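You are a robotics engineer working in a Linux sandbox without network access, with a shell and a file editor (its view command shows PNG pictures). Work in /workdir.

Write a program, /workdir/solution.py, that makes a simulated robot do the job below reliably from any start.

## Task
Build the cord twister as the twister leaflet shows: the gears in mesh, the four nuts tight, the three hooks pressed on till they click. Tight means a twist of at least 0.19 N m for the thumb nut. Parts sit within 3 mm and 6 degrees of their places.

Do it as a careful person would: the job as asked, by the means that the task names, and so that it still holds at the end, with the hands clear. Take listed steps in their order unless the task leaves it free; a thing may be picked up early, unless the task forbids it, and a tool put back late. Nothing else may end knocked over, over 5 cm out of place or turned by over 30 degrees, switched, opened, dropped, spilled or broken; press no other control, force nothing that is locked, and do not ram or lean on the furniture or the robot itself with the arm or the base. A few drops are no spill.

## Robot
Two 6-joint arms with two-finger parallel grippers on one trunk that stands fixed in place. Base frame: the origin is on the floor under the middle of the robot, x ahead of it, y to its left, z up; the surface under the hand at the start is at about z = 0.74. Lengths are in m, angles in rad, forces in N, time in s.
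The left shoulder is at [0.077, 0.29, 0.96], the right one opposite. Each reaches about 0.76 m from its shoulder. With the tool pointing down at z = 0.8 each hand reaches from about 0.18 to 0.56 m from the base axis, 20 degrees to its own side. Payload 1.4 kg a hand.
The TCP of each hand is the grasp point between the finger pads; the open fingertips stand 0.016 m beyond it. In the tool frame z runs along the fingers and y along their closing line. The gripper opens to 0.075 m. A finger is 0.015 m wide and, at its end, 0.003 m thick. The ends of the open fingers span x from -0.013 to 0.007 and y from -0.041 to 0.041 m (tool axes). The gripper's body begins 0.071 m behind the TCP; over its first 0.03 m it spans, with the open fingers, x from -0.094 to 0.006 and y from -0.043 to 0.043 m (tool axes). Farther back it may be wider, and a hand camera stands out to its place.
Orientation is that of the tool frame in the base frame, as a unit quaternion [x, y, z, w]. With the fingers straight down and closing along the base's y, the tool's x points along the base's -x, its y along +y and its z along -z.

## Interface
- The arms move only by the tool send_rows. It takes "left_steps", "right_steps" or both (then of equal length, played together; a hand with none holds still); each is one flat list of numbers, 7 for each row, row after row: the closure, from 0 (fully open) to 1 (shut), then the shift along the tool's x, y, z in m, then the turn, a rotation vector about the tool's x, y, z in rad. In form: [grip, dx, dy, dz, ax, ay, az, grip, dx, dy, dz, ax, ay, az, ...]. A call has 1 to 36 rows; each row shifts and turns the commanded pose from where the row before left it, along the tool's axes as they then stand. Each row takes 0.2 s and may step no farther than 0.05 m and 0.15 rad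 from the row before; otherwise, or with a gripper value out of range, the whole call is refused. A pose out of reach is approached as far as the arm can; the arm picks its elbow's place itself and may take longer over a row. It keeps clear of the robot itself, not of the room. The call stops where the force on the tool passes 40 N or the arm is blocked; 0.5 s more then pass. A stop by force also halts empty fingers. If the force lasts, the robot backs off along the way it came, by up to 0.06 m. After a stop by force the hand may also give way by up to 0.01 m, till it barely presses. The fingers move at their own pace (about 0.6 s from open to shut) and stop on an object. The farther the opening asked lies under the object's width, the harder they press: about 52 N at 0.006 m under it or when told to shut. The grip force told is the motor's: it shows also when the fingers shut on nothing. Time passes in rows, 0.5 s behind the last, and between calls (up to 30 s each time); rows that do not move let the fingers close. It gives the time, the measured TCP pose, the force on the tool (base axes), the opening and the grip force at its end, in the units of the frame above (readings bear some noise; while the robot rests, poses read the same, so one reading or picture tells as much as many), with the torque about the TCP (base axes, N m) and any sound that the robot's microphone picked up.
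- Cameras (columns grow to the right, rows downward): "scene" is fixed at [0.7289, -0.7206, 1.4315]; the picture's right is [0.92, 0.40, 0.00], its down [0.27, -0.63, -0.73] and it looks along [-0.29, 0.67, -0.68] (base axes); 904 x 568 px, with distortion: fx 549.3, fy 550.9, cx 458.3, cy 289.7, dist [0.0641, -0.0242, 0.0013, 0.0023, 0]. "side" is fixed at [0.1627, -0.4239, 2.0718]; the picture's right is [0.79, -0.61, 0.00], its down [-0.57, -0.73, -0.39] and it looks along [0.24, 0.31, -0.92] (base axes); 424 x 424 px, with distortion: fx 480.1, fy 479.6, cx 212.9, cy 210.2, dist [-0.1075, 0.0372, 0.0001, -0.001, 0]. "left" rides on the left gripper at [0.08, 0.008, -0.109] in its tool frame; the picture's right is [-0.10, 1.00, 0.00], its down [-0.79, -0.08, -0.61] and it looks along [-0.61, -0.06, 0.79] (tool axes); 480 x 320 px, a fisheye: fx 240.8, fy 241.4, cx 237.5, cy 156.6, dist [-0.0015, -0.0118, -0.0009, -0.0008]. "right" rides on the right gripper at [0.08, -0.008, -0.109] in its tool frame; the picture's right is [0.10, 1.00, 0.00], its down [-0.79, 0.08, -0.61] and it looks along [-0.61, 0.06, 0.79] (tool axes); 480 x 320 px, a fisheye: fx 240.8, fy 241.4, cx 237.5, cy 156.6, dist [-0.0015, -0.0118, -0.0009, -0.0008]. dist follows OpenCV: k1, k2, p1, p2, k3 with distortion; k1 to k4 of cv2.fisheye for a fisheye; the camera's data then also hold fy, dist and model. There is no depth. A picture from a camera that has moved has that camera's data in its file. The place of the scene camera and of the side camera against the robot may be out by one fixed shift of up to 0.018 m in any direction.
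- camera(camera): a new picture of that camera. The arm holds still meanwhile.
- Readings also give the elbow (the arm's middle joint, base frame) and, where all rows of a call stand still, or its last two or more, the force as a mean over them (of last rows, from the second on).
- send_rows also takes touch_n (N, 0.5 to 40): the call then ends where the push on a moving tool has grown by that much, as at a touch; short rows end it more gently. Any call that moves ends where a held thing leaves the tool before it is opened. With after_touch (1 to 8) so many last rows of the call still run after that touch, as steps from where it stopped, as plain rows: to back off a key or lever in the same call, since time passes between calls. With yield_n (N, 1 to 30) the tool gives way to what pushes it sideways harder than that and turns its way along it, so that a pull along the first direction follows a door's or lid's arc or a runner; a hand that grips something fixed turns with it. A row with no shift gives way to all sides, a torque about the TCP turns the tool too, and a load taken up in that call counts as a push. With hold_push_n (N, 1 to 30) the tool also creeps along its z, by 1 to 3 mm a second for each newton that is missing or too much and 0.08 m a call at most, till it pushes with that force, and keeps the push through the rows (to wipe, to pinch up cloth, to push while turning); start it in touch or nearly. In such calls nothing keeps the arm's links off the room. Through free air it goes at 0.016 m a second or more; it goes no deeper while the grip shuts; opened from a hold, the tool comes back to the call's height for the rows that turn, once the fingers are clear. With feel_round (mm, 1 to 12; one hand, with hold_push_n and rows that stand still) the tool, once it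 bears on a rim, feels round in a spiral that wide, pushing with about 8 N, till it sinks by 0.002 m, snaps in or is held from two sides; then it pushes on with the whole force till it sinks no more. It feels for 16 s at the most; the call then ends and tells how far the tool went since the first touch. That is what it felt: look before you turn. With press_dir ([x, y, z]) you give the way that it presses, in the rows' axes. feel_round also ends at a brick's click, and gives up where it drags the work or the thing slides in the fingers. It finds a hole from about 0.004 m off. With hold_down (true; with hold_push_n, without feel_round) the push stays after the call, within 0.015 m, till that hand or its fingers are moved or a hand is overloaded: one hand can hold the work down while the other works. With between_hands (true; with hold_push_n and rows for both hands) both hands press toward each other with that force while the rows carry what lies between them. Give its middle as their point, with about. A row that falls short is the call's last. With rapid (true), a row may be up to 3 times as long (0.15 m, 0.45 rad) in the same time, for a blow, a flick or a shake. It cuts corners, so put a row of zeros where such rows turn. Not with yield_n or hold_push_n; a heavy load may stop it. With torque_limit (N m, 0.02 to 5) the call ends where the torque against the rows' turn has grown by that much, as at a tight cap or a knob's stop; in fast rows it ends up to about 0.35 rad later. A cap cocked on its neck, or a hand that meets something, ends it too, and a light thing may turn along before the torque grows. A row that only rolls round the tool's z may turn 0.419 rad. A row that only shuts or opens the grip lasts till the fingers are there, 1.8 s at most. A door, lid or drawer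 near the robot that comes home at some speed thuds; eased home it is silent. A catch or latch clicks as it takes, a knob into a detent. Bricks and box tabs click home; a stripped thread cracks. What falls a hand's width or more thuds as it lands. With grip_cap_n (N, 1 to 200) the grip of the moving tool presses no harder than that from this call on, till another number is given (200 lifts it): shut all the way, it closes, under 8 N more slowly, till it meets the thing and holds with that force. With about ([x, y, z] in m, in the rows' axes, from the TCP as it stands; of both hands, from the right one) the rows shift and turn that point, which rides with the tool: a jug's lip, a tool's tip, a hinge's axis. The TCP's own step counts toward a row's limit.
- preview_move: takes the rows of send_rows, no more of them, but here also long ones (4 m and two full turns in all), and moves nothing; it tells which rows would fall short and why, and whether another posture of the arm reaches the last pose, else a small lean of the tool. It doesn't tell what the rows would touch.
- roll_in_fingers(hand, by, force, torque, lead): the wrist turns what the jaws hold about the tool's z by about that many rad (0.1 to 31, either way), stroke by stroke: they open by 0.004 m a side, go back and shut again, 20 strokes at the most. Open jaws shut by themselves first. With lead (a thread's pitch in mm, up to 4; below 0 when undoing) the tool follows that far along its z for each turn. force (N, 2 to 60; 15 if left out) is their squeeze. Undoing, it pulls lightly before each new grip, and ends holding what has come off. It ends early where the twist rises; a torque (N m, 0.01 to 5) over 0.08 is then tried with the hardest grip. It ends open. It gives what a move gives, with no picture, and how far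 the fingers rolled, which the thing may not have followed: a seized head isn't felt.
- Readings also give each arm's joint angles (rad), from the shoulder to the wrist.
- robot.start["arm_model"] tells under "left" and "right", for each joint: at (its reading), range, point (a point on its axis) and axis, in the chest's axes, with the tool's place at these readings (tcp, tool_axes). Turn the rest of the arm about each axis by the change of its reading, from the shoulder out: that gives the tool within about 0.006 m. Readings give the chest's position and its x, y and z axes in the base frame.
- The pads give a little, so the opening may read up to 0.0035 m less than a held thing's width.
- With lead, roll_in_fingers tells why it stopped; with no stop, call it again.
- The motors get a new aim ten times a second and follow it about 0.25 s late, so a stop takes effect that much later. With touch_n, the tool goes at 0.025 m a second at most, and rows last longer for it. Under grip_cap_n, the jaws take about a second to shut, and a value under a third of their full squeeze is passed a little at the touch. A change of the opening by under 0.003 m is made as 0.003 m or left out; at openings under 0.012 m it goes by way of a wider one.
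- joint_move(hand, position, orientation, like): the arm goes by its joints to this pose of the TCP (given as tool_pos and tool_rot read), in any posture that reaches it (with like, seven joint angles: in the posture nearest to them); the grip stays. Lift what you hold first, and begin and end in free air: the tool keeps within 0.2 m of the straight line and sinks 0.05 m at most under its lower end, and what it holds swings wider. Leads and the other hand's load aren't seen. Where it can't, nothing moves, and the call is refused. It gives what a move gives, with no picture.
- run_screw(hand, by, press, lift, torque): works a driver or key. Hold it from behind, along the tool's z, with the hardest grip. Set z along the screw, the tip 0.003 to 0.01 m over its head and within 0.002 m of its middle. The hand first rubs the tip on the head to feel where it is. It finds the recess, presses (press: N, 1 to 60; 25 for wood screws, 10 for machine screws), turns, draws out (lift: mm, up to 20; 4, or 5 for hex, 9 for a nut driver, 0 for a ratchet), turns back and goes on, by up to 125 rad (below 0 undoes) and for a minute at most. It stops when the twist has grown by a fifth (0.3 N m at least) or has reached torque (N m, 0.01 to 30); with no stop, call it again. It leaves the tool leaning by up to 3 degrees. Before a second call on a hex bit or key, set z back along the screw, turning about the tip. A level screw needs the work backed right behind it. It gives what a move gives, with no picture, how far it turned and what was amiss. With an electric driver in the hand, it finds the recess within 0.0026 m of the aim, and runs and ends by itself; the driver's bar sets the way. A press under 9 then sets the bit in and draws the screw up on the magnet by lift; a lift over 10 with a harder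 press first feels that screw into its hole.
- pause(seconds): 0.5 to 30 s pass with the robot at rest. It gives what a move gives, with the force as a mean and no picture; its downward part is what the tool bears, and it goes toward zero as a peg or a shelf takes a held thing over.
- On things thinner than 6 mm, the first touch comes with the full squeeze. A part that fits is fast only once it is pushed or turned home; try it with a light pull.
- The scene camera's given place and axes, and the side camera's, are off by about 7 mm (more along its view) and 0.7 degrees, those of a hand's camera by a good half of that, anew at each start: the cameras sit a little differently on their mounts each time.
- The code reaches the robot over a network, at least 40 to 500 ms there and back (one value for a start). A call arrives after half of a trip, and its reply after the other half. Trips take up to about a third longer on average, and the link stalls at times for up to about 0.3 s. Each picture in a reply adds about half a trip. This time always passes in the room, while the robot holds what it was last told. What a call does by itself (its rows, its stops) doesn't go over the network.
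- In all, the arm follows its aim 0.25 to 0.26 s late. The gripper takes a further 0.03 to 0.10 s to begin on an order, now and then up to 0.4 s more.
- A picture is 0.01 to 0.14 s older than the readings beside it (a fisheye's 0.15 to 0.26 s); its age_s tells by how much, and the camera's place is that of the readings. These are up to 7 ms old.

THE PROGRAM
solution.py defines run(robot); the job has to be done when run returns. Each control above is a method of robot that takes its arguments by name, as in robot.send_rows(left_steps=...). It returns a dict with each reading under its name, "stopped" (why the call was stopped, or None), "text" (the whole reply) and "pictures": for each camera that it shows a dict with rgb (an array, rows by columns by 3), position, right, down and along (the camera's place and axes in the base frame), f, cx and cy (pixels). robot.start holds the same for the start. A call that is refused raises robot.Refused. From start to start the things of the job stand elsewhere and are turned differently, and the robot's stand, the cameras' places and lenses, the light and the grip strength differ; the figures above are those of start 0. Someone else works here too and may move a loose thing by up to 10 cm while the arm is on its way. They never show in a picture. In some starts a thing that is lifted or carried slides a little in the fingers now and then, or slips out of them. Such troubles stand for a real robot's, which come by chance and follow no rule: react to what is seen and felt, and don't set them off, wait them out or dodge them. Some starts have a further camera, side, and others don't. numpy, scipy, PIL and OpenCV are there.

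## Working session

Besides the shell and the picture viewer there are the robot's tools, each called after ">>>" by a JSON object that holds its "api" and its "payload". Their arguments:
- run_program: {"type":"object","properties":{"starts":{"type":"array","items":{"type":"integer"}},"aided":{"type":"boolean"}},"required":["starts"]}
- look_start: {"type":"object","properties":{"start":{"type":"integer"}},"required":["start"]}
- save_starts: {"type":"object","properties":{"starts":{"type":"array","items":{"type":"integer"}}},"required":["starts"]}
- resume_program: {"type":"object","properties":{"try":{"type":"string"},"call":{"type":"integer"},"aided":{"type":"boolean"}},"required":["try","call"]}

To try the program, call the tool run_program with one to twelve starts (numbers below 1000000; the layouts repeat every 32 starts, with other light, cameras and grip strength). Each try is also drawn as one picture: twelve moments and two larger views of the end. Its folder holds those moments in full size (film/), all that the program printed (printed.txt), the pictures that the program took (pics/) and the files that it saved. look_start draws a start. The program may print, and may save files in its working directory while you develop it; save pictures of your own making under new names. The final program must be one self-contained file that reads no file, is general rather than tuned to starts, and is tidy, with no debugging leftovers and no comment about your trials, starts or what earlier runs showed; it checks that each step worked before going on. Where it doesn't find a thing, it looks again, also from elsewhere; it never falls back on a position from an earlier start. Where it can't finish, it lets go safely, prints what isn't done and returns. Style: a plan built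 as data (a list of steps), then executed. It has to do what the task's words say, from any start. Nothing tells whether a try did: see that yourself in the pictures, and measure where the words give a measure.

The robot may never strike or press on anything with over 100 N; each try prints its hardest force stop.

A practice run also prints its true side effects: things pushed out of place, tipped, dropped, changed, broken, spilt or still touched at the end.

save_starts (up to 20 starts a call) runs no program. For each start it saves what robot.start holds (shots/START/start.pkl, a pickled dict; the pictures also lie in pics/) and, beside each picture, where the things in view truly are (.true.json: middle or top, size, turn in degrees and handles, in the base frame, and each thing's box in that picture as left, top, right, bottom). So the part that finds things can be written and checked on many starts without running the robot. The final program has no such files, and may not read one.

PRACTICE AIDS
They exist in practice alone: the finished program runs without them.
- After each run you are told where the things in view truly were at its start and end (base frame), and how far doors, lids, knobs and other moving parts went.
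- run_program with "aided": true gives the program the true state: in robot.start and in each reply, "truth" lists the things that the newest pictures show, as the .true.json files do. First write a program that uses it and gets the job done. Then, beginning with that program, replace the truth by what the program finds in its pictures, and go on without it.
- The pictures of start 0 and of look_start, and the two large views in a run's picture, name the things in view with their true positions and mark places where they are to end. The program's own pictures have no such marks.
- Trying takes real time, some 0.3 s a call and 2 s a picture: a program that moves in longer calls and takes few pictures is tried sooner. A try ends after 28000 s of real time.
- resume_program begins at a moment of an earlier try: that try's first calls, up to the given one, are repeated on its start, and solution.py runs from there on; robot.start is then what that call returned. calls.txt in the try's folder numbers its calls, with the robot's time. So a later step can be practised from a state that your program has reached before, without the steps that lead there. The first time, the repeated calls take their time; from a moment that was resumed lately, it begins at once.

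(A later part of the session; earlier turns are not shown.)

```bash
cd /workdir && cat src/j_find.py src/k_cell.py src/l_finder.py
```

```text
# ---------------------------------------------------------------- finding parts

CELL = 2 * MM
BENCH = np.array([(-244, -470), (240, 470)]) * MM


def tones(rgb):
    """Brightness (as a logarithm), yellowness and redness of colours."""
    red, green, blue = np.moveaxis(rgb, -1, 0)
    total = red + green + blue + 25
    return np.stack([np.log(total), (green - blue) / total, (red - green) / total], -1)


def blurred(image, sigma):
    return cv2.GaussianBlur(np.asarray(image, np.float32), (0, 0), sigma / CELL)


def bench_level(base, points):
    """The height of the mat or the table under the points."""
    local = apply(inverse(base.frame), points)[..., :2]
    return np.where(((local > MAT.low[:2]) & (local < MAT.high[:2])).all(-1), MAT_LEVEL, TABLE_LEVEL)


class Chart:
    """The bench as seen from above, merged from several shots, at a height over it.

    Its layers tell how much detail, darkness, yellow and red each cell has beyond the bench around it.
    """

    def __init__(self, base, shots, screens, height):
        x, y = np.meshgrid(*[np.arange(low, high, CELL) for low, high in BENCH.T], indexing="ij")
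        self.points = apply(base.frame, np.dstack([x, y, 0 * x]).reshape(-1, 3)).reshape(x.shape + (3,))
        self.points[..., 2] = bench_level(base, self.points) + height
        coarse = self.points[1::3, 1::3]
        total, self.weight = np.zeros(x.shape + (4,)), np.zeros(x.shape)
        for shot in shots:
            rays = coarse.reshape(-1, 3) - shot.eye
            behind = shot.eye + rays * (1 - height / rays[:, 2:])
            seen = shot.shows(behind, screens, grown=3 * MM) & (apply(inverse(base.frame), behind)[:, 0] > TABLE.low[0])
            seen = cv2.resize(np.float32(seen).reshape(coarse.shape[:2]), x.shape[::-1]) > 0.5
            if seen.any():
                rays = self.points - shot.eye
                weight = seen * np.clip(blurred(seen, 4 * MM) * 2.5 - 1.2, 0, 1) * rays[..., 2] ** 2 / (rays * rays).sum(-1) ** 2.5
                total += weight[..., None] * self.measure(tones(shot.sample(shot.pixels(self.points))), seen)
                self.weight += weight
        self.layer = dict(zip(("detail", "dark", "yellow", "red"), np.moveaxis(total, -1, 0) / (self.weight + 3)))

    @staticmethod
    def measure(tone, seen):
        def mean(values, sigma):
            return blurred(values * seen[..., None], sigma) / (blurred(seen, sigma)[..., None] + 0.02)

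        smooth = mean(tone, 3 * MM)
        across, down = np.gradient(tone[..., 0])
        xx, xy, yy = np.moveaxis(mean(np.dstack([across * across, across * down, down * down]), 5 * MM), -1, 0)
        detail = np.sqrt(np.maximum((xx + yy) / 2 - np.hypot((xx - yy) / 2, xy), 0))
        dark = mean(tone, 30 * MM)[..., 0] - smooth[..., 0]
        return np.dstack([detail, dark, smooth[..., 1:] - np.median(tone[seen][:, 1:], 0)])

    def places(self, kind):
        """Places that look like a part of the kind, the likeliest first."""
        layer, (size, least) = self.layer[kind.colour], LOOKS[kind.colour]
        if kind is LID:
            layer, size, least = np.minimum(layer, 0.1), 40 * MM, 0.04
        plain = np.clip(1.5 - np.hypot(self.layer["yellow"], self.layer["red"]) / 0.1, 0, 1)
        layer = blurred(layer * (plain if kind.colour in ("dark", "detail") else 1), size)
        top = cv2.dilate(layer, cv2.getStructuringElement(cv2.MORPH_ELLIPSE, (2 * int(20 * MM / CELL) + 1,) * 2))
        cells = np.argwhere((layer >= top) & (layer > least))
        return [self.points[cell] for cell in sorted(map(tuple, cells), key=lambda cell: -layer[cell])]

    def cloth(self):
        """The blue-green cloth as a body, if it is on the chart."""
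        teal = cv2.erode(np.uint8(self.layer["red"] < -0.1), np.ones((7, 7), np.uint8))
        count, labels, stats, _ = cv2.connectedComponentsWithStats(teal)
        if count < 2 or stats[1:, 4].max() < 100:
            return []
        rim = self.points[labels == 1 + stats[1:, 4].argmax()][:, :2] / MM
        return [Body(Shape(hulls=[[(x, y, z) for x, y in rim[ConvexHull(rim).vertices] for z in (0, 55)]]),
                     pose(place=TABLE_LEVEL * UP))]


# For each layer of the chart: the size of a part's mark on it, and the least height of that mark.
LOOKS = {"red": (12 * MM, 0.06), "yellow": (4 * MM, 0.07), "dark": (4 * MM, 0.3), "detail": (5 * MM, 0.03)}


def find_leaflet(base, shots):
    """The leaflet's body, from the step in brightness along its foot and its sides."""
    slope = unit(LEAFLET.corners[0][1] - LEAFLET.corners[0][0])
    foot = np.outer(np.linspace(-0.15, 0.15, 16), [0, 1, 0])
    sides = np.vstack([np.outer(np.linspace(0.02, 0.12, 6), slope) + [0, y, 0] for y in (-0.212, 0.212)])

    def best(frames, edge, inward):
        total = 0
        for shot in shots:
            points = apply(frames, np.vstack([edge + 7 * MM * inward, edge - 7 * MM * inward])).reshape(-1, 3)
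            light = tones(shot.sample(shot.pixels(points).reshape(len(frames), -1, 2)))[..., 0].reshape(len(frames), 2, -1)
            seen = shot.shows(points).reshape(light.shape).all(1)
            total = total + (np.clip(light[:, 0] - light[:, 1], -0.4, 0.4) * seen).sum(1)
        return frames[total.argmax()]

    ahead, yaw = grid(np.arange(-34, 50, 3) * MM, np.radians(np.arange(-10, 11, 2)))
    frame = best(base.frame @ pose(about("z", yaw), LEAFLET_PLACE + np.outer(ahead, [1, 0, 0])), foot, slope)
    along = frame @ pose(place=np.outer(np.arange(-60, 61, 3) * MM, [0, 1, 0]))
    return Body(LEAFLET, best(along, sides, -np.sign(sides) * [0, 1, 0]))


def attitudes(tilt):
    """Rotations that give a part's axis the tilt (in degrees), with headings all round."""
    count = 1 + int(22 * abs(np.sin(tilt * DEG)))
    return about("z", np.arange(count) * 2 * np.pi / count) @ about("y", tilt * DEG)


def colour_fits(kind, shot, body):
    """Whether the picture has the kind's colour where the body is."""
    inner = apply(body.frame, 0.3 * body.shape.middle + 0.7 * body.shape.skin)
    around = body.middle + ring_marks(0, 0, 0, body.shape.radius + 8 * MM, 4 * MM)[:, :3]
    light, yellow, red = np.moveaxis(tones(shot.sample(shot.pixels(inner)))
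                                     - np.median(tones(shot.sample(shot.pixels(around))), 0), -1, 0)
    share = {"red": red > 0.1, "yellow": (yellow > 0.05) & (red < 2 * yellow), "dark": light < -0.5,
             "detail": (np.hypot(yellow, red) < 0.1) & (light > -0.9)}[kind.colour].mean()
    return share > 0.4


def follow(kind, body, shots, others):
    """The body after matching it in the shots, which may disagree a little, and how well it fits them."""
    for shot in shots + shots:
        body = track(Body(body.shape, body.frame, body.doubt + spread(3 * MM, 1 * DEG)), shot, others)[0]
    scores = [track(Body(body.shape, body.frame, spread(3 * MM, 0.5 * DEG)), shot, others)[1] for shot in shots]
    return body, np.mean(scores) * any(colour_fits(kind, shot, body) for shot in shots)


def likeliest(fits, shots, others):
    """Of pairs of a body and how well it fits the shots, the best; the more of it is in view, the better."""
    return max(fits, key=lambda fit: fit[1] * sum(len(shot.outline(fit[0], others)[0]) for shot in shots) ** 0.25)


def identify(kind, place, level, shots, others):
    """The pose of a part of the kind that rests on the level near the place, and how well it fits the shots."""
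    shape = kind.shape
    doubt = spread(np.array([1, 1, 0.3]) * np.clip(0.3 * shape.radius, 6 * MM, 12 * MM), 7 * DEG)
    others = [b for b in others if b.distance(place[None], 0.15)[0] < 0.15]

    def rough(frame):
        return sum(shot.slide(Body(shape, frame, doubt), others)[1] for shot in shots)

    guesses = []
    for tilt in kind.tilts + kind.leans:
        frames, flaw = [laid_on(shape, axes, np.r_[place[:2], level]) for axes in attitudes(tilt)], 0.04 * (tilt in kind.leans)
        scores = np.array([rough(frame) for frame in frames]) - 2 * flaw
        guesses += [(score + (score == scores.max() and not flaw), frame, flaw) for score, frame in zip(scores, frames)]
    guesses = [guess[1:] for guess in sorted(guesses, key=lambda guess: -guess[0])[:10]]
    count = {0: 1, 1: 60 if kind is LID else 8}.get(kind.teeth, 3)
    twists = pose(about("z", np.arange(count) * 2 * np.pi / max(kind.teeth, 1) / count))
    results = []
    for frame, flaw in guesses:
        for twisted in sorted(frame @ twists, key=rough, reverse=True)[:max(1, 6 // len(guesses))]:
            body, score = follow(kind, Body(shape, twisted, doubt), shots, others)
            results.append((body, score - flaw))
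    return likeliest(results, shots, others)

# ---------------------------------------------------------------- the work cell

class Cell:
    """The two hands and what is known about the bench. level is the height that the hands travel and look above."""

    def __init__(self, robot):
        self.robot = robot
        self.hands = [Hand(robot, "left"), Hand(robot, "right")]
        self.fixtures = [Body(STAND, pose()), Body(TABLE, pose(place=(0.4, 0, PLATE_LEVEL)))]
        self.base, self.parts, self.survey = None, [], []
        self.level = HIGH_LEVEL

    def obstacles(self, hand, skip=()):
        other = self.hands[hand is self.hands[0]]
        idle = Body(IDLE_HAND, self.rest_pose(other))
        return [b for b in self.fixtures + self.parts + [idle] if not any(b is s for s in skip)]

    def others(self, *skip):
        """The bodies on the bench that may hide something."""
        return [b for b in self.fixtures[3:] + self.parts if not any(b is s for s in skip)]

    def rest_pose(self, hand):
        return pose(tool_axes(0.5 * np.sign(hand.arm.root[1]), 0), hand.arm.root * [0, 1.42, 0] + [0.28, 0, 0.98])

    def travel(self, hand, goal, rest=2):
        """Takes the hand through free air to the goal, with the other one out of the way."""
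        other = self.hands[hand is self.hands[0]]
        if np.linalg.norm(difference(other.aim, self.rest_pose(other))[:3]) > 0.02:
            self.park(other)
        self.move(hand, goal, rest)

    def park(self, hand):
        self.move(hand, self.rest_pose(hand), 1)

    def move(self, hand, goal, rest):
        for patience in (1, 2, 5):
            path = route(hand, hand.aim, hand.within_reach(goal), self.obstacles(hand), self.level)
            if path is None:
                raise Trouble(f"the {hand.side} hand finds no free way")
            stopped = hand.play(path, rest=rest)
            if not stopped and lengths(np.array([hand.frame, hand.aim]), 5 * MM, 1.1 * DEG)[0] < patience:
                return
            if stopped not in (None, "out of reach"):
                break
            hand.anchor()
        raise Trouble(f"the {hand.side} hand did not get to its place: {stopped or 'it lags behind'}")

    def look_from(self, hand, frame):
        self.travel(hand, frame, rest=3)
        return hand.look()

    def overview(self, stations):
        """Pictures of the bench from camera stations (x, y on the hand's own side, tilt)."""
        shots = []
        for hand in self.hands:
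            for x, y, tilt in stations:
                eye = np.array([x, y * np.sign(hand.arm.root[1]), 1.06])
                axes = tool_axes(0.3 * heading(eye - hand.arm.root), tilt * DEG)
                nearer = np.outer(np.arange(0, 0.5, 0.05), (hand.arm.root - eye) * [1, 1, 0])
                frames = pose(axes, eye + nearer - axes @ hand.mount[:3, 3])
                shots.append(self.look_from(hand, frames[np.argmax(hand.margin(frames) > 0.1)]))
        self.survey += shots
        return shots

    def set_base(self, base):
        self.base = base
        self.fixtures[1:] = [Body(shape, base.frame) for shape in (TABLE, MAT, STOPS, RACK, RAILS)]
        self.fixtures += [base, Body(LEAFLET, base.frame @ pose(place=LEAFLET_PLACE - [30 * MM, 0, 0]))]

    def find_station(self):
        """Finds the base and calibrates both arms on it."""
        for hand in self.hands:
            hand.anchor()
        for stations in OVERVIEWS:
            found = [body for body in map(find_base, self.overview(stations)) if body]
            if found:
                break
        else:
            raise Trouble("the base is nowhere to be seen")
        self.set_base(consensus(found))
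        views = [self.base_views(hand) for hand in self.hands[::-1]][::-1]
        base, misses = calibrate(self.hands, views, consensus([body for seen in views for _, body in seen]))
        if np.median(misses) > 8:
            raise Trouble("the views of the base do not agree")
        self.set_base(base)
        for shot in self.survey:
            shot.hand.place_shot(shot)
        self.fixtures[-1] = find_leaflet(base, self.survey)

    def base_views(self, hand, count=8):
        """Sightings of the base from postures that differ as much as they can."""
        frames, sights, distances = viewpoints(hand, self.base.frame[:3, 3], np.arange(0.21, 0.46, 0.04))
        balls = hand.balls(OPENING)
        cost = np.where(lowest_point(balls, frames) > HIGH_LEVEL + 0.015, view_costs(sights, distances, 60 * DEG), np.inf)
        frames = frames[np.argsort(cost)[:max(60, np.sum(cost < cost.min() + 1.6))]]
        frames = frames[clearance(balls, frames, self.obstacles(hand)) > 35 * MM]
        joints, chosen = hand.joints(frames), [0]
        while len(chosen) < min(2 * count, len(frames)):
            apart = np.linalg.norm((joints[:, None] - joints[chosen]) * [2, 1, 1, 1, 1, 0.5], axis=2)
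            chosen.append(int(apart.min(1).argmax()))
        seen = []
        for k in sorted(chosen[:count], key=lambda k: joints[k, 5]) + chosen[count:]:
            if len(seen) < count:
                self.survey.append(self.look_from(hand, frames[k]))
                body = find_base(self.survey[-1])
                seen += [(self.survey[-1], body)] if body else []
        if len(seen) < 4:
            raise Trouble(f"the {hand.side} camera does not make out the base")
        return seen

    def look_at(self, target, distance, elevation=55, unlike=(), skip=()):
        """A picture of the target from a clear viewpoint, at about the distance and elevation asked for.

        unlike are earlier shots whose line of sight is to be avoided, and skip bodies that may hide the target.
        """
        options = []
        probes = target + box(*np.array([(-10, -10, -2), (10, 10, 6)]) * MM)
        for hand in self.hands:
            frames, sights, distances = viewpoints(hand, target, distance + np.arange(0, 0.3, 0.03), sides=(-20, 0, 20))
            balls, bodies = hand.balls(OPENING, hand.load), self.obstacles(hand)
            cost = view_costs(sights, distances, elevation * DEG) + 0.15 * abs(hand.joints(frames) - hand.joints(hand.aim)).sum(1)
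            for shot in unlike:
                cost += 3 * np.clip(1 - np.arccos(np.clip(sights @ unit(target - shot.eye), -1, 1)) / (40 * DEG), 0, 1)
            order = np.argsort(np.where(lowest_point(balls, frames) > self.level, cost, np.inf))[:600]
            screens = [b for b in self.others(*skip) if b.distance(target[None], 0.1)[0] < 0.1]
            free = (k for piece in np.array_split(order, 10) if len(piece)
                    for k in piece[clearance(balls, frames[piece], bodies) > 18 * MM])
            for k in itertools.islice(free, 60):
                hidden = np.any([b.hides(target - distances[k] * sights[k], probes) for b in screens], 0)
                options.append((cost[k] + 6 * np.mean(hidden), hand, frames[k]))
                if not np.any(hidden):
                    break
        if not options:
            raise Trouble("no camera can be brought to look there")
        _, hand, frame = min(options, key=lambda option: option[0])
        return self.look_from(hand, frame)


LOW_LEVEL, HIGH_LEVEL = 0.806, 0.85
IDLE_HAND = Shape(hulls=[box((-110, -50, -290), (20, 50, 16)), box((0, -25, -130), (100, 25, -90))])
OVERVIEWS = [[(0.22, 0.38, -12), (0.40, 0.40, 12), (0.40, 0.12, 12), (0.22, 0.12, -12)],
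             [(0.25, 0.25, -10), (0.33, 0.50, 0), (0.46, 0.27, 22), (0.33, 0.02, 5)]]


# ---------------------------------------------------------------- taking stock

SWEEP = [(-170, 300), (100, 300), (140, 170), (140, 50), (-170, 80), (-170, -80), (140, -50), (140, -170), (20, -330),
         (-170, -320)]
LEAST_FIT, GOOD_FIT = 0.3, 0.43


class Finder(Cell):
    """Finds the loose parts: first their places on a chart of the bench, then their poses from close by."""

    def missing(self, kind):
        known = self.parts + [hand.part for hand in self.hands if hand.part]
        return kind.count - sum(part.kind is kind for part in known)

    def beware(self):
        """Keeps the hands above the height that the parts not yet found may have."""
        self.level = HIGH_LEVEL if self.missing(DRIVE) or self.missing(PINION) else LOW_LEVEL

    def on_bench(self, places, z):
        return apply(self.base.frame, np.c_[places, np.full(len(places), z)] * MM)

    def sweep(self, targets, elevation):
        return [self.look_at(target, 0.24, elevation) for target in targets]

    def take_stock(self):
        self.beware()
        self.survey += self.sweep(self.on_bench(SWEEP, -30), 75)
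        self.fixtures += Chart(self.base, self.survey, self.others(), 20 * MM).cloth()
        for kind in KINDS:
            homes = self.on_bench(RACK_HOLES, 0) if kind is PINION else []
            self.search(kind, self.survey, homes)
        self.survey = []
        for kind in KINDS:
            self.find_again(kind)

    def find_again(self, kind, place=None):
        """Finds the missing parts of the kind, around the place or else anywhere on the bench."""
        self.beware()
        if place is not None:
            self.search(kind, self.sweep(place + 70 * MM * ring_marks(0, 0, 0, 1)[::3, :3], 70))
        for elevation in (75, 55):
            if self.missing(kind):
                self.search(kind, self.sweep(self.on_bench(SWEEP + [(0, 0)], -30), elevation))
        if self.missing(kind):
            raise Trouble(f"a {kind.name} is nowhere to be seen")

    def search(self, kind, shots, homes=()):
        for home in homes:
            self.examine(kind, home)
        if self.missing(kind):
            screens = [body for body in self.fixtures[:1] + self.others() if (kind, body.shape) != (LID, RAILS)]
            chart = Chart(self.base, shots, screens, kind.height)
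            for place in chart.places(kind)[:self.missing(kind) + 3]:
                taken = any(np.linalg.norm(part.middle[:2] - place[:2]) < 16 * MM for part in self.parts)
                if self.missing(kind) and not taken:
                    self.examine(kind, place)

    def supports(self, kind, place):
        """The heights of what a part of the kind may rest on at the place, the likeliest first."""
        if kind is PINION and np.linalg.norm((self.on_bench(RACK_HOLES, 0) - place)[:, :2], axis=1).min() < 10 * MM:
            return [PLATE_LEVEL - 4 * MM]
        levels = [PLATE_LEVEL + RAILS.high[2]] if kind is LID else []
        for body in self.fixtures + self.parts:
            if body.shape in (TABLE, MAT, RACK, BASE, COVER):
                slab, local = body.shape.corners[0], apply(inverse(body.frame), place)
                if np.all((local > slab.min(0))[:2] & (local < slab.max(0))[:2]):
                    levels.append(body.frame[2, 3] + slab[:, 2].max())
        return sorted(levels or [TABLE_LEVEL], reverse=True)[:1 + (kind is LID)]

    def examine(self, kind, place, last=None):
        """Looks at the place from two sides, and notes the part of the kind there. last is a frame it may have."""
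        levels = self.supports(kind, place)
        target = np.r_[place[:2], levels[0] + kind.height]
        distance, shots = max(0.16, 0.11 + 1.5 * kind.shape.radius), []
        guesses = [] if last is None else [last]
        for count in (2, 3):
            while len(shots) < count:
                shots.append(self.look_at(target, distance, unlike=shots))
            found = [follow(kind, Body(kind.shape, frame, spread(4 * MM, 5 * DEG)), shots, self.others()) for frame in guesses]
            for level in levels:
                if all(score < GOOD_FIT for _, score in found[len(guesses):]):
                    found.append(identify(kind, np.r_[target[:2], level + kind.height], level, shots, self.others()))
            body, score = likeliest(found, shots, self.others())
            if not 0.6 * LEAST_FIT < score < GOOD_FIT:
                break
            guesses, target = [body.frame], body.middle
        if score < LEAST_FIT or any(np.linalg.norm(part.middle - body.middle) < 10 * MM for part in self.parts):
            return False
        self.parts.append(self.settled(kind, body))
        self.beware()
        return True

    def settled(self, kind, body):
        """The part at the body's pose, laid on what bears it."""
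        axis, frame, lean = body.frame[:3, 2], body.frame, 4 * DEG
        tilt = min(np.radians(kind.tilts), key=lambda tilt: abs(tilt - np.arccos(axis[2])))
        if abs(tilt - np.arccos(axis[2])) < 7 * DEG:
            flat = np.r_[np.sin(tilt) * unit(axis[:2]), np.cos(tilt)]
            frame, lean = swung(frame, body.middle, align(axis, flat)), 0.7 * DEG
        skin = apply(frame, kind.shape.skin)
        feet = skin if lean > DEG else [np.r_[apply(frame, kind.core)[:2], skin[:, 2].min()]]
        sink = [min(foot[2] - np.array(self.supports(kind, foot)), key=abs) for foot in feet]
        doubt = spread(np.array([3, 3, 3.5]) * MM, [lean, lean, 3 * DEG]) + spin_doubt(frame, 5 * DEG)
        return Part(kind, shifted(frame, -min(sink) * (abs(min(sink)) < 8 * MM) * UP), doubt)

    def look_anew(self, part):
        """Finds a part that may have moved."""
        self.parts.remove(part)
        self.beware()
        if not self.examine(part.kind, part.middle, part.frame):
            self.find_again(part.kind, part.middle)
```

```bash
cd /workdir && cat src/m_handle.py src/n_push.py
```

```text
# ---------------------------------------------------------------- picking up and setting down

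def carried(tool, old, new, teeth=0):
    """The tool pose that stands to a round part at the frame new as it stood to it at the frame old."""
    rotation = turn(align(old[:3, 2], new[:3, 2]))
    if teeth:
        spin = heading(new[:3, :3].T @ rotation @ old[:3, 0])
        rotation = turn(-wrap(spin, 2 * np.pi / teeth) * new[:3, 2]) @ rotation
    return pose(rotation, new[:3, 3] - rotation @ old[:3, 3]) @ tool


class Handler(Finder):
    """Picks parts up and sets them down, watching them with the hand cameras."""

    def pick(self, part, move):
        hand, kind = move.hand, part.kind

        def grasp(body):
            return carried(move.pick, part.frame, body.frame, kind.teeth * kind.meshes)

        hand.gap = move.width + SPARE_GAP
        self.travel(hand, shifted(move.pick, HOVER * move.pick_way), rest=3)
        seen, score, _ = track(part, hand.look(), self.others(part))
        if score > LEAST_FIT and np.linalg.norm((seen.middle - part.middle)[:2]) > 8 * MM:
            self.parts[self.parts.index(part)] = self.settled(kind, seen)
            raise Trouble(f"the {kind.name} lies elsewhere than it seemed to")
        part.unsure = True
        if score < LEAST_FIT:
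            raise Trouble(f"the {kind.name} is not where it was")
        hand.exit = shifted(grasp(seen), HOVER * move.pick_way)
        for steps in ((33, 26, 19, 14), (9, 4, 0)):
            hand.go([shifted(grasp(seen), s * MM * move.pick_way) for s in steps], rest=3)
            closer, score, share = track(Body(part.shape, seen.frame, seen.doubt + spread(0.6 * MM, 0.2 * DEG)),
                                         hand.look(), self.others(part))
            if score < 0.6 * LEAST_FIT and share > 0.4:
                raise Trouble(f"the {kind.name} is not between the fingers")
            seen = closer if score > LEAST_FIT else seen
        hand.settle(grasp(seen), 1.2 * MM, 2)
        before = inverse(hand.frame) @ seen.frame
        hand.set_gap(0, rest=2, grip_cap_n=7)
        hand.set_gap(0, rest=2, grip_cap_n=200)
        if abs(hand.width + 1.5 * MM - move.width) > 3 * MM:
            found = hand.width
            hand.set_gap(max(move.width, found) + SPARE_GAP)
            raise Trouble(f"the fingers closed to {found / MM:.0f} mm on the {kind.name}")
        self.take(hand, part, before)
        load = hand.balls(hand.width, hand.load)[len(hand.balls(hand.width)):]
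        lifts = shifted(hand.aim, np.outer([35, 50, 65], UP) * MM)
        hand.exit = lifts[np.argmax(clearance(load, lifts, self.others()) > 3 * MM)]
        hand.withdraw()
        self.inspect(hand, hand.look())

    def take(self, hand, part, frame):
        """Notes the part as held. The pads centre it and bring its axis into their plane."""
        axis = frame[:3, 2] * [1, 0, 1]
        nearest = frame[:3, 3] - frame[:3, 2] * (frame[:3, 3] @ frame[:3, 2])
        frame = shifted(swung(frame, nearest, align(frame[:3, 2], axis)), [0, -nearest[1], 0])
        doubt = spread(np.array([0.8, 0.3, 0.8]) * MM, np.array([0.5, 1.5, 0.5]) * DEG)
        hand.load = Body(part.shape, frame, doubt + spin_doubt(frame, (3 if part.kind.teeth else 20) * DEG))
        hand.part, hand.grip, hand.clicked = part, hand.width, False
        self.parts.remove(part)

    def inspect(self, hand, shot):
        """Brings the pose of the held part up to date; it may have slid or turned between the pads."""
        if hand.width < hand.grip - 4 * MM:
            raise Trouble(f"the {hand.part.kind.name} has slipped from the fingers")
        load, view = hand.load, shot.from_tool()
        others = [Body(b.shape, inverse(shot.tool) @ b.frame) for b in self.others()]
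        doubt = load.doubt + spread(np.array([0.3, 0.05, 0.3]) * MM, 0.3 * DEG) + spin_doubt(load.frame, 1.5 * DEG)
        rolls = np.radians([0, -2.5, 2.5, -5, 5] if hand.part.kind is LID else [0])
        found = [track(Body(load.shape, load.frame @ pose(about("z", roll)), doubt), view, others) for roll in rolls]
        best, score, _ = max(found, key=lambda entry: view.evidence(entry[0], others))
        if score < 1.3 * GOOD_FIT:
            doubt = doubt + spread(np.array([3, 0.1, 3]) * MM, np.array([1, 5, 1]) * DEG)
            to_beat = 1.2 * view.evidence(best, others) + 3
            for frame in [swung(best.frame, 5 * MM * UP, [0, angle, 0]) for angle in np.radians([0, -10, 10, -22, 22])]:
                body, slid_score, _ = track(Body(load.shape, frame, doubt), view, others)
                evidence = view.evidence(body, others) * (1 - 0.3 * abs(difference(body.frame, load.frame)[4]))
                if evidence > to_beat:
                    best, score, to_beat = body, slid_score, evidence
        if score > 0.8 * LEAST_FIT:
            hand.load = best

    def let_go(self, hand, way):
        """Opens the fingers and leaves the part along the way."""
        part = hand.part
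        part.frame, part.unsure = hand.frame @ hand.load.frame, True
        hand.load = hand.part = None
        self.parts.append(part)
        hand.exit = shifted(hand.aim, HOVER * way)
        hand.set_gap(hand.grip + 1.5 * MM + SPARE_GAP, rest=1)
        hand.withdraw()

    def set_down(self, hand, tool, way):
        """Lowers the part to where the tool pose has it, till the bench bears it."""
        self.travel(hand, shifted(tool, 14 * MM * UP))
        hand.exit = hand.aim
        hand.lower(tool[2, 3] - 14 * MM)
        hand.ease()
        self.let_go(hand, way)

    def free_spots(self, *skip):
        """Roomy places on the mat: the handiest one for each hand, and for both."""
        x, y = grid(np.arange(-175, 100, 12), np.arange(-290, 291, 12))
        points = self.on_bench(np.c_[x, y], -30)
        room = np.min([body.distance(points + 12 * MM * UP, 0.12) for body in self.others(*skip)], 0)
        strain = np.array([abs(np.linalg.norm((points - hand.arm.root)[:, :2], axis=1) - 0.4) for hand in self.hands])
        costs = [reach / 0.1 + 4 * (1 - room / 0.12) ** 2 + 9 * (room < 35 * MM) for reach in (*strain, strain.max(0))]
        spots = []
        for cost in costs:
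            if all(np.linalg.norm(points[cost.argmin()] - spot) > 30 * MM for spot in spots):
                spots.append(points[cost.argmin()])
        return spots

    def put_away(self, hand):
        """Sets the held part down on a free spot, in whatever way the hand can."""
        kind, spots = hand.part.kind, self.free_spots()
        gentle = [frame for spot in spots for frame in resting_frames(kind, spot)[0]]
        turns = about("z", np.radians(np.arange(0, 360, 20))) @ tool_axes(0, np.radians([[0], [25], [50]]))
        anyhow = [laid_on(kind.shape, axes, spot) for spot in spots for axes in turns.reshape(-1, 3, 3) @ hand.load.frame[:3, :3]]
        for frames in (gentle, anyhow):
            stances = Stances([hand], kind, np.array(frames), inverse(hand.load.frame)[None], np.array([hand.grip]))
            stances.check(np.arange(len(stances.cost)), self.obstacles)
            if np.isfinite(stances.cost).any():
                best = stances.cost.argmin()
                return self.set_down(hand, stances.tools[best], stances.ways[best])
        raise Trouble(f"there is no place to set the {kind.name} down")

    def free_hands(self):
        """Brings both hands into free air with nothing in them."""
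        for hand in self.hands:
            if hand.part and hand.width < hand.grip - 4 * MM:
                self.let_go(hand, UP)
            if not hand.part and hand.gap < MM:
                hand.set_gap(hand.width + STROKE_GAP, grip_cap_n=200)
            hand.withdraw()
            if hand.part:
                self.inspect(hand, hand.look())
                self.put_away(hand)

    def regain(self):
        """Frees the hands and finds every part that is missing or may have moved."""
        self.free_hands()
        for part in [part for part in self.parts if part.unsure]:
            self.look_anew(part)
        for kind in KINDS:
            self.find_again(kind)


# ---------------------------------------------------------------- parts that cannot be gripped where they lie

TILE = 6 * MM
STRETCHES = np.array([10, 20, 30, 45, 60, 75, 90, 105, 120]) * MM


class Ways:
    """How long the way is for a pushed part, from each tile of the bench to a roomy place within easy reach."""

    def __init__(self, cell, part):
        self.base = cell.base
        x, y = np.meshgrid(*[np.arange(low, high, TILE) for low, high in BENCH.T], indexing="ij")
        points = apply(cell.base.frame, np.dstack([x, y, 0 * x]))
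        level, radius = apply(part.frame, part.shape.skin)[:, 2].min(), 9 * MM

        def room(size):
            """How far a ball of this size on the part's level could be shifted, if it touches something."""
            centres = points * [1, 1, 0] + (level + size + 3 * MM) * UP
            return np.min([body.distance(centres) for body in cell.fixtures[2:3] + cell.others(part)], 0) - size

        far = np.min([np.linalg.norm((points - hand.arm.root)[..., :2], axis=-1) for hand in cell.hands], 0)
        near_part = np.linalg.norm((points - part.middle)[..., :2], axis=-1) < 2 * TILE
        self.free = ((room(radius) > 0) | near_part) & (x > BENCH[0, 0] + 20 * MM)
        toll = (1 + (np.maximum(far - 0.6, 0) / 0.06) ** 2 + (room(22 * MM) < 0) + 3 * (room(radius) < 0)
                + (bench_level(cell.base, points) < min(level - 4 * MM, MAT_LEVEL)) + 100 * ~self.free) * TILE
        self.length = np.where((far < 0.55) & (room(45 * MM) > 2.9 * MM) & (x > MAT.low[0] + 25 * MM), 0, 99.0)
        for _ in range(150):
            around = np.pad(self.length, 1, constant_values=99)
            for i, j in itertools.product(range(3), repeat=2):
                onward = around[i:i + len(x), j:j + len(x.T)] + toll * np.hypot(i - 1, j - 1)
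                self.length = np.minimum(self.length, onward)

    def gains(self, start, way):
        """By how much each of the stretches from the start shortens the way; nothing beyond an obstacle."""
        local = apply(inverse(self.base.frame), start + np.outer(np.r_[0, STRETCHES], way))[:, :2]
        tiles = np.clip((local - BENCH[0]) / TILE, 0, np.array(self.free.shape) - 1).T
        length = map_coordinates(self.length, tiles, order=1)
        return (length[0] - length[1:]) * np.cumprod(self.free[tuple(tiles.round().astype(int))][1:])


def pushing_poses(hand, gap, part, way, height):
    """Tool poses that put a fingertip at the height behind the part, and the widths of the finger's front there."""
    sway, tilt, roll = grid(*map(np.radians, (range(-60, 61, 12), range(0, 76, 3), range(-120, 121, 12))))
    axes = tool_axes(heading(part.middle - hand.arm.root) + sway, tilt) @ about("z", roll)
    balls = hand_balls(gap)[hand_balls(gap)[:, 2] > -25 * MM]
    axes = axes[(hand.margin(pose(axes, part.middle - 16 * MM * axes[:, :, 2])) > -0.15)]
    frame = np.array([way, np.cross(UP, way), UP])
    ahead, aside, up = np.moveaxis(frame @ axes @ balls[:, :3].T, 1, 0)
    ahead, up = ahead + balls[:, 3], up - balls[:, 3]
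    tip, skin = up.argmin(1), (apply(part.frame, part.shape.skin) - part.middle) @ frame.T
    rise = up - up.min(1, keepdims=True) + height - part.middle[2]
    low = (rise < skin[:, 2].max()) & (abs(balls[:, 1] - balls[tip, 1:2]) < 30 * MM)
    foremost = np.where(low, ahead, -1).max(1)
    front = low & (ahead > foremost[:, None] - 2.5 * MM) & (rise < height - part.middle[2] + 12 * MM)
    left, right = np.where(front, aside, -1).max(1), np.where(front, aside, 1).min(1)
    places = np.c_[skin[:, 0].min() - RUN_UP - foremost, -(left + right) / 2, height - part.middle[2] - up.min(1)]
    tools = pose(axes, part.middle + places @ frame)
    good = front.any(1) & (balls[tip, 2] > 12 * MM) & (lowest_point(hand.balls(gap), tools) > height - 0.1 * MM)
    return tools[good], (left - right)[good]


RUN_UP = 5 * MM


def plan_push(cell, part):
    """The push that brings the part on the most: the hand, its gap and first pose, and the shift. None if none does."""
    ways, extent = Ways(cell, part), apply(part.frame, part.shape.skin)[:, 2]
    heights = [height for height in extent.min() + np.array([3.5, 10.5, 22]) * MM if height < extent.max() - 3 * MM]
    headings = [(ways.gains(part.middle, way), way) for way in about("z", np.radians(np.arange(0, 360, 15)))[:, :, 0]]
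    best = (1 * MM, None)
    for gains, way in sorted(headings, key=lambda entry: -entry[0].max()):
        for height, hand, gap in itertools.product(heights, cell.hands, (0, OPENING)):
            worth = 1 - 25 * (height - heights[0])
            if 0.75 * worth * gains.max() < best[0]:
                continue
            tools, fronts = pushing_poses(hand, gap, part, way, height)
            merit = worth * np.clip(0.4 + fronts / (16 * MM), 0, 1) / (1 + hand.staleness(tools))
            balls, bodies = hand.balls(gap), cell.obstacles(hand, [part])
            ease, alive = np.ones(len(tools)), np.arange(len(tools))

            def sift(shift, bodies, balls=balls):
                """Those of the poses that are still worth trying after they have been tested at the shift."""
                frames = shifted(tools[alive], shift)
                ease[alive] = np.minimum(ease[alive], np.interp(hand.margin(frames), [0.02, 0.021, 0.3], [0, 0.7, 1]))
                kept = merit[alive] * ease[alive] * gains.max() > best[0]
                room = clearance(balls, frames[kept], bodies) / MM if kept.any() else []
                ease[alive[kept]] = np.minimum(ease[alive[kept]], np.interp(room, [-2, -1.9, 2, 3.4], [0, 0.15, 0.6, 1]))
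                return alive[merit[alive] * ease[alive] * gains.max() > best[0]]

            alive = sift(0 * UP, bodies, balls[::7])
            alive = alive[np.argsort(-(merit * ease)[alive])[:300]]
            for rise in (0, 15 * MM, HOVER):
                alive = sift(rise * UP, bodies + [part])
            for stretch, gain in zip(STRETCHES[:gains.argmax() + 1], gains):
                alive = alive[fronts[alive] > (stretch - 45 * MM) / 7]
                alive = sift((stretch + RUN_UP) * way, bodies)
                for k in alive[np.argsort(-(merit * ease)[alive])[:1]]:
                    best = max(best, (merit[k] * ease[k] * gain, (hand, gap, tools[k], stretch * way)), key=lambda b: b[0])
    return best[1]


class Fetcher(Handler):
    """Brings parts out of places where the fingers cannot get round them."""

    def push(self, part):
        """Pushes the part some way toward a better place with a fingertip. Tells whether there was such a push."""
        found = plan_push(self, part)
        if found is None:
            return False
        hand, hand.gap, start, shift = found
        hand.tried.append(start)
        self.travel(hand, shifted(start, HOVER * UP), rest=3)
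        seen, score, _ = track(part, hand.look(), self.others(part))
        if score > LEAST_FIT and np.linalg.norm(seen.middle - part.middle) < 8 * MM:
            start = shifted(start, seen.middle - part.middle)
        part.unsure, hand.exit = True, hand.aim
        hand.go([start], rest=2, stride=8 * MM)
        hand.settle(start, 1.5 * MM, 1)
        hand.go([shifted(hand.aim, shift + RUN_UP * unit(shift))], rest=3, stride=5 * MM)
        part.frame = shifted(part.frame, shift)
        hand.exit = hand.within_reach(shifted(hand.aim, HOVER * UP - RUN_UP * unit(shift)))
        hand.withdraw()
        self.look_anew(part)
        return True

    def grip_on(self, part, bodies):
        """A move that takes the part where it lies, among the fixtures and the bodies."""
        idle = {hand: self.obstacles(hand, self.parts) for hand in self.hands}
        return plan_move(self.hands, part, [(part.frame, 0)], [], lambda hand: idle[hand] + bodies)

    def gather(self):
        """Fetches the parts that the finished twister would put out of reach, as far as that can be done now."""
        twister, left = Body(TWISTER, self.base.frame), []
        for _ in range(30):
            shaded = (part for part in self.parts if part.kind not in (LID, PINION) and part not in left
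                      and apply(inverse(self.base.frame), part.middle)[0] > 0)
            part = next((part for part in shaded if not is_easy(self.grip_on(part, [twister]))), None)
            if part is None:
                return
            move = self.grip_on(part, [other for other in self.parts if other is not part])
            if not is_easy(move) and self.push(part):
                continue
            if move is None:
                left.append(part)
                continue
            move.hand.tried.append(move.pick)
            self.pick(part, move)
            self.put_away(move.hand)
            self.look_anew(part)


def is_easy(move):
    return move is not None and move.cost < 6
```

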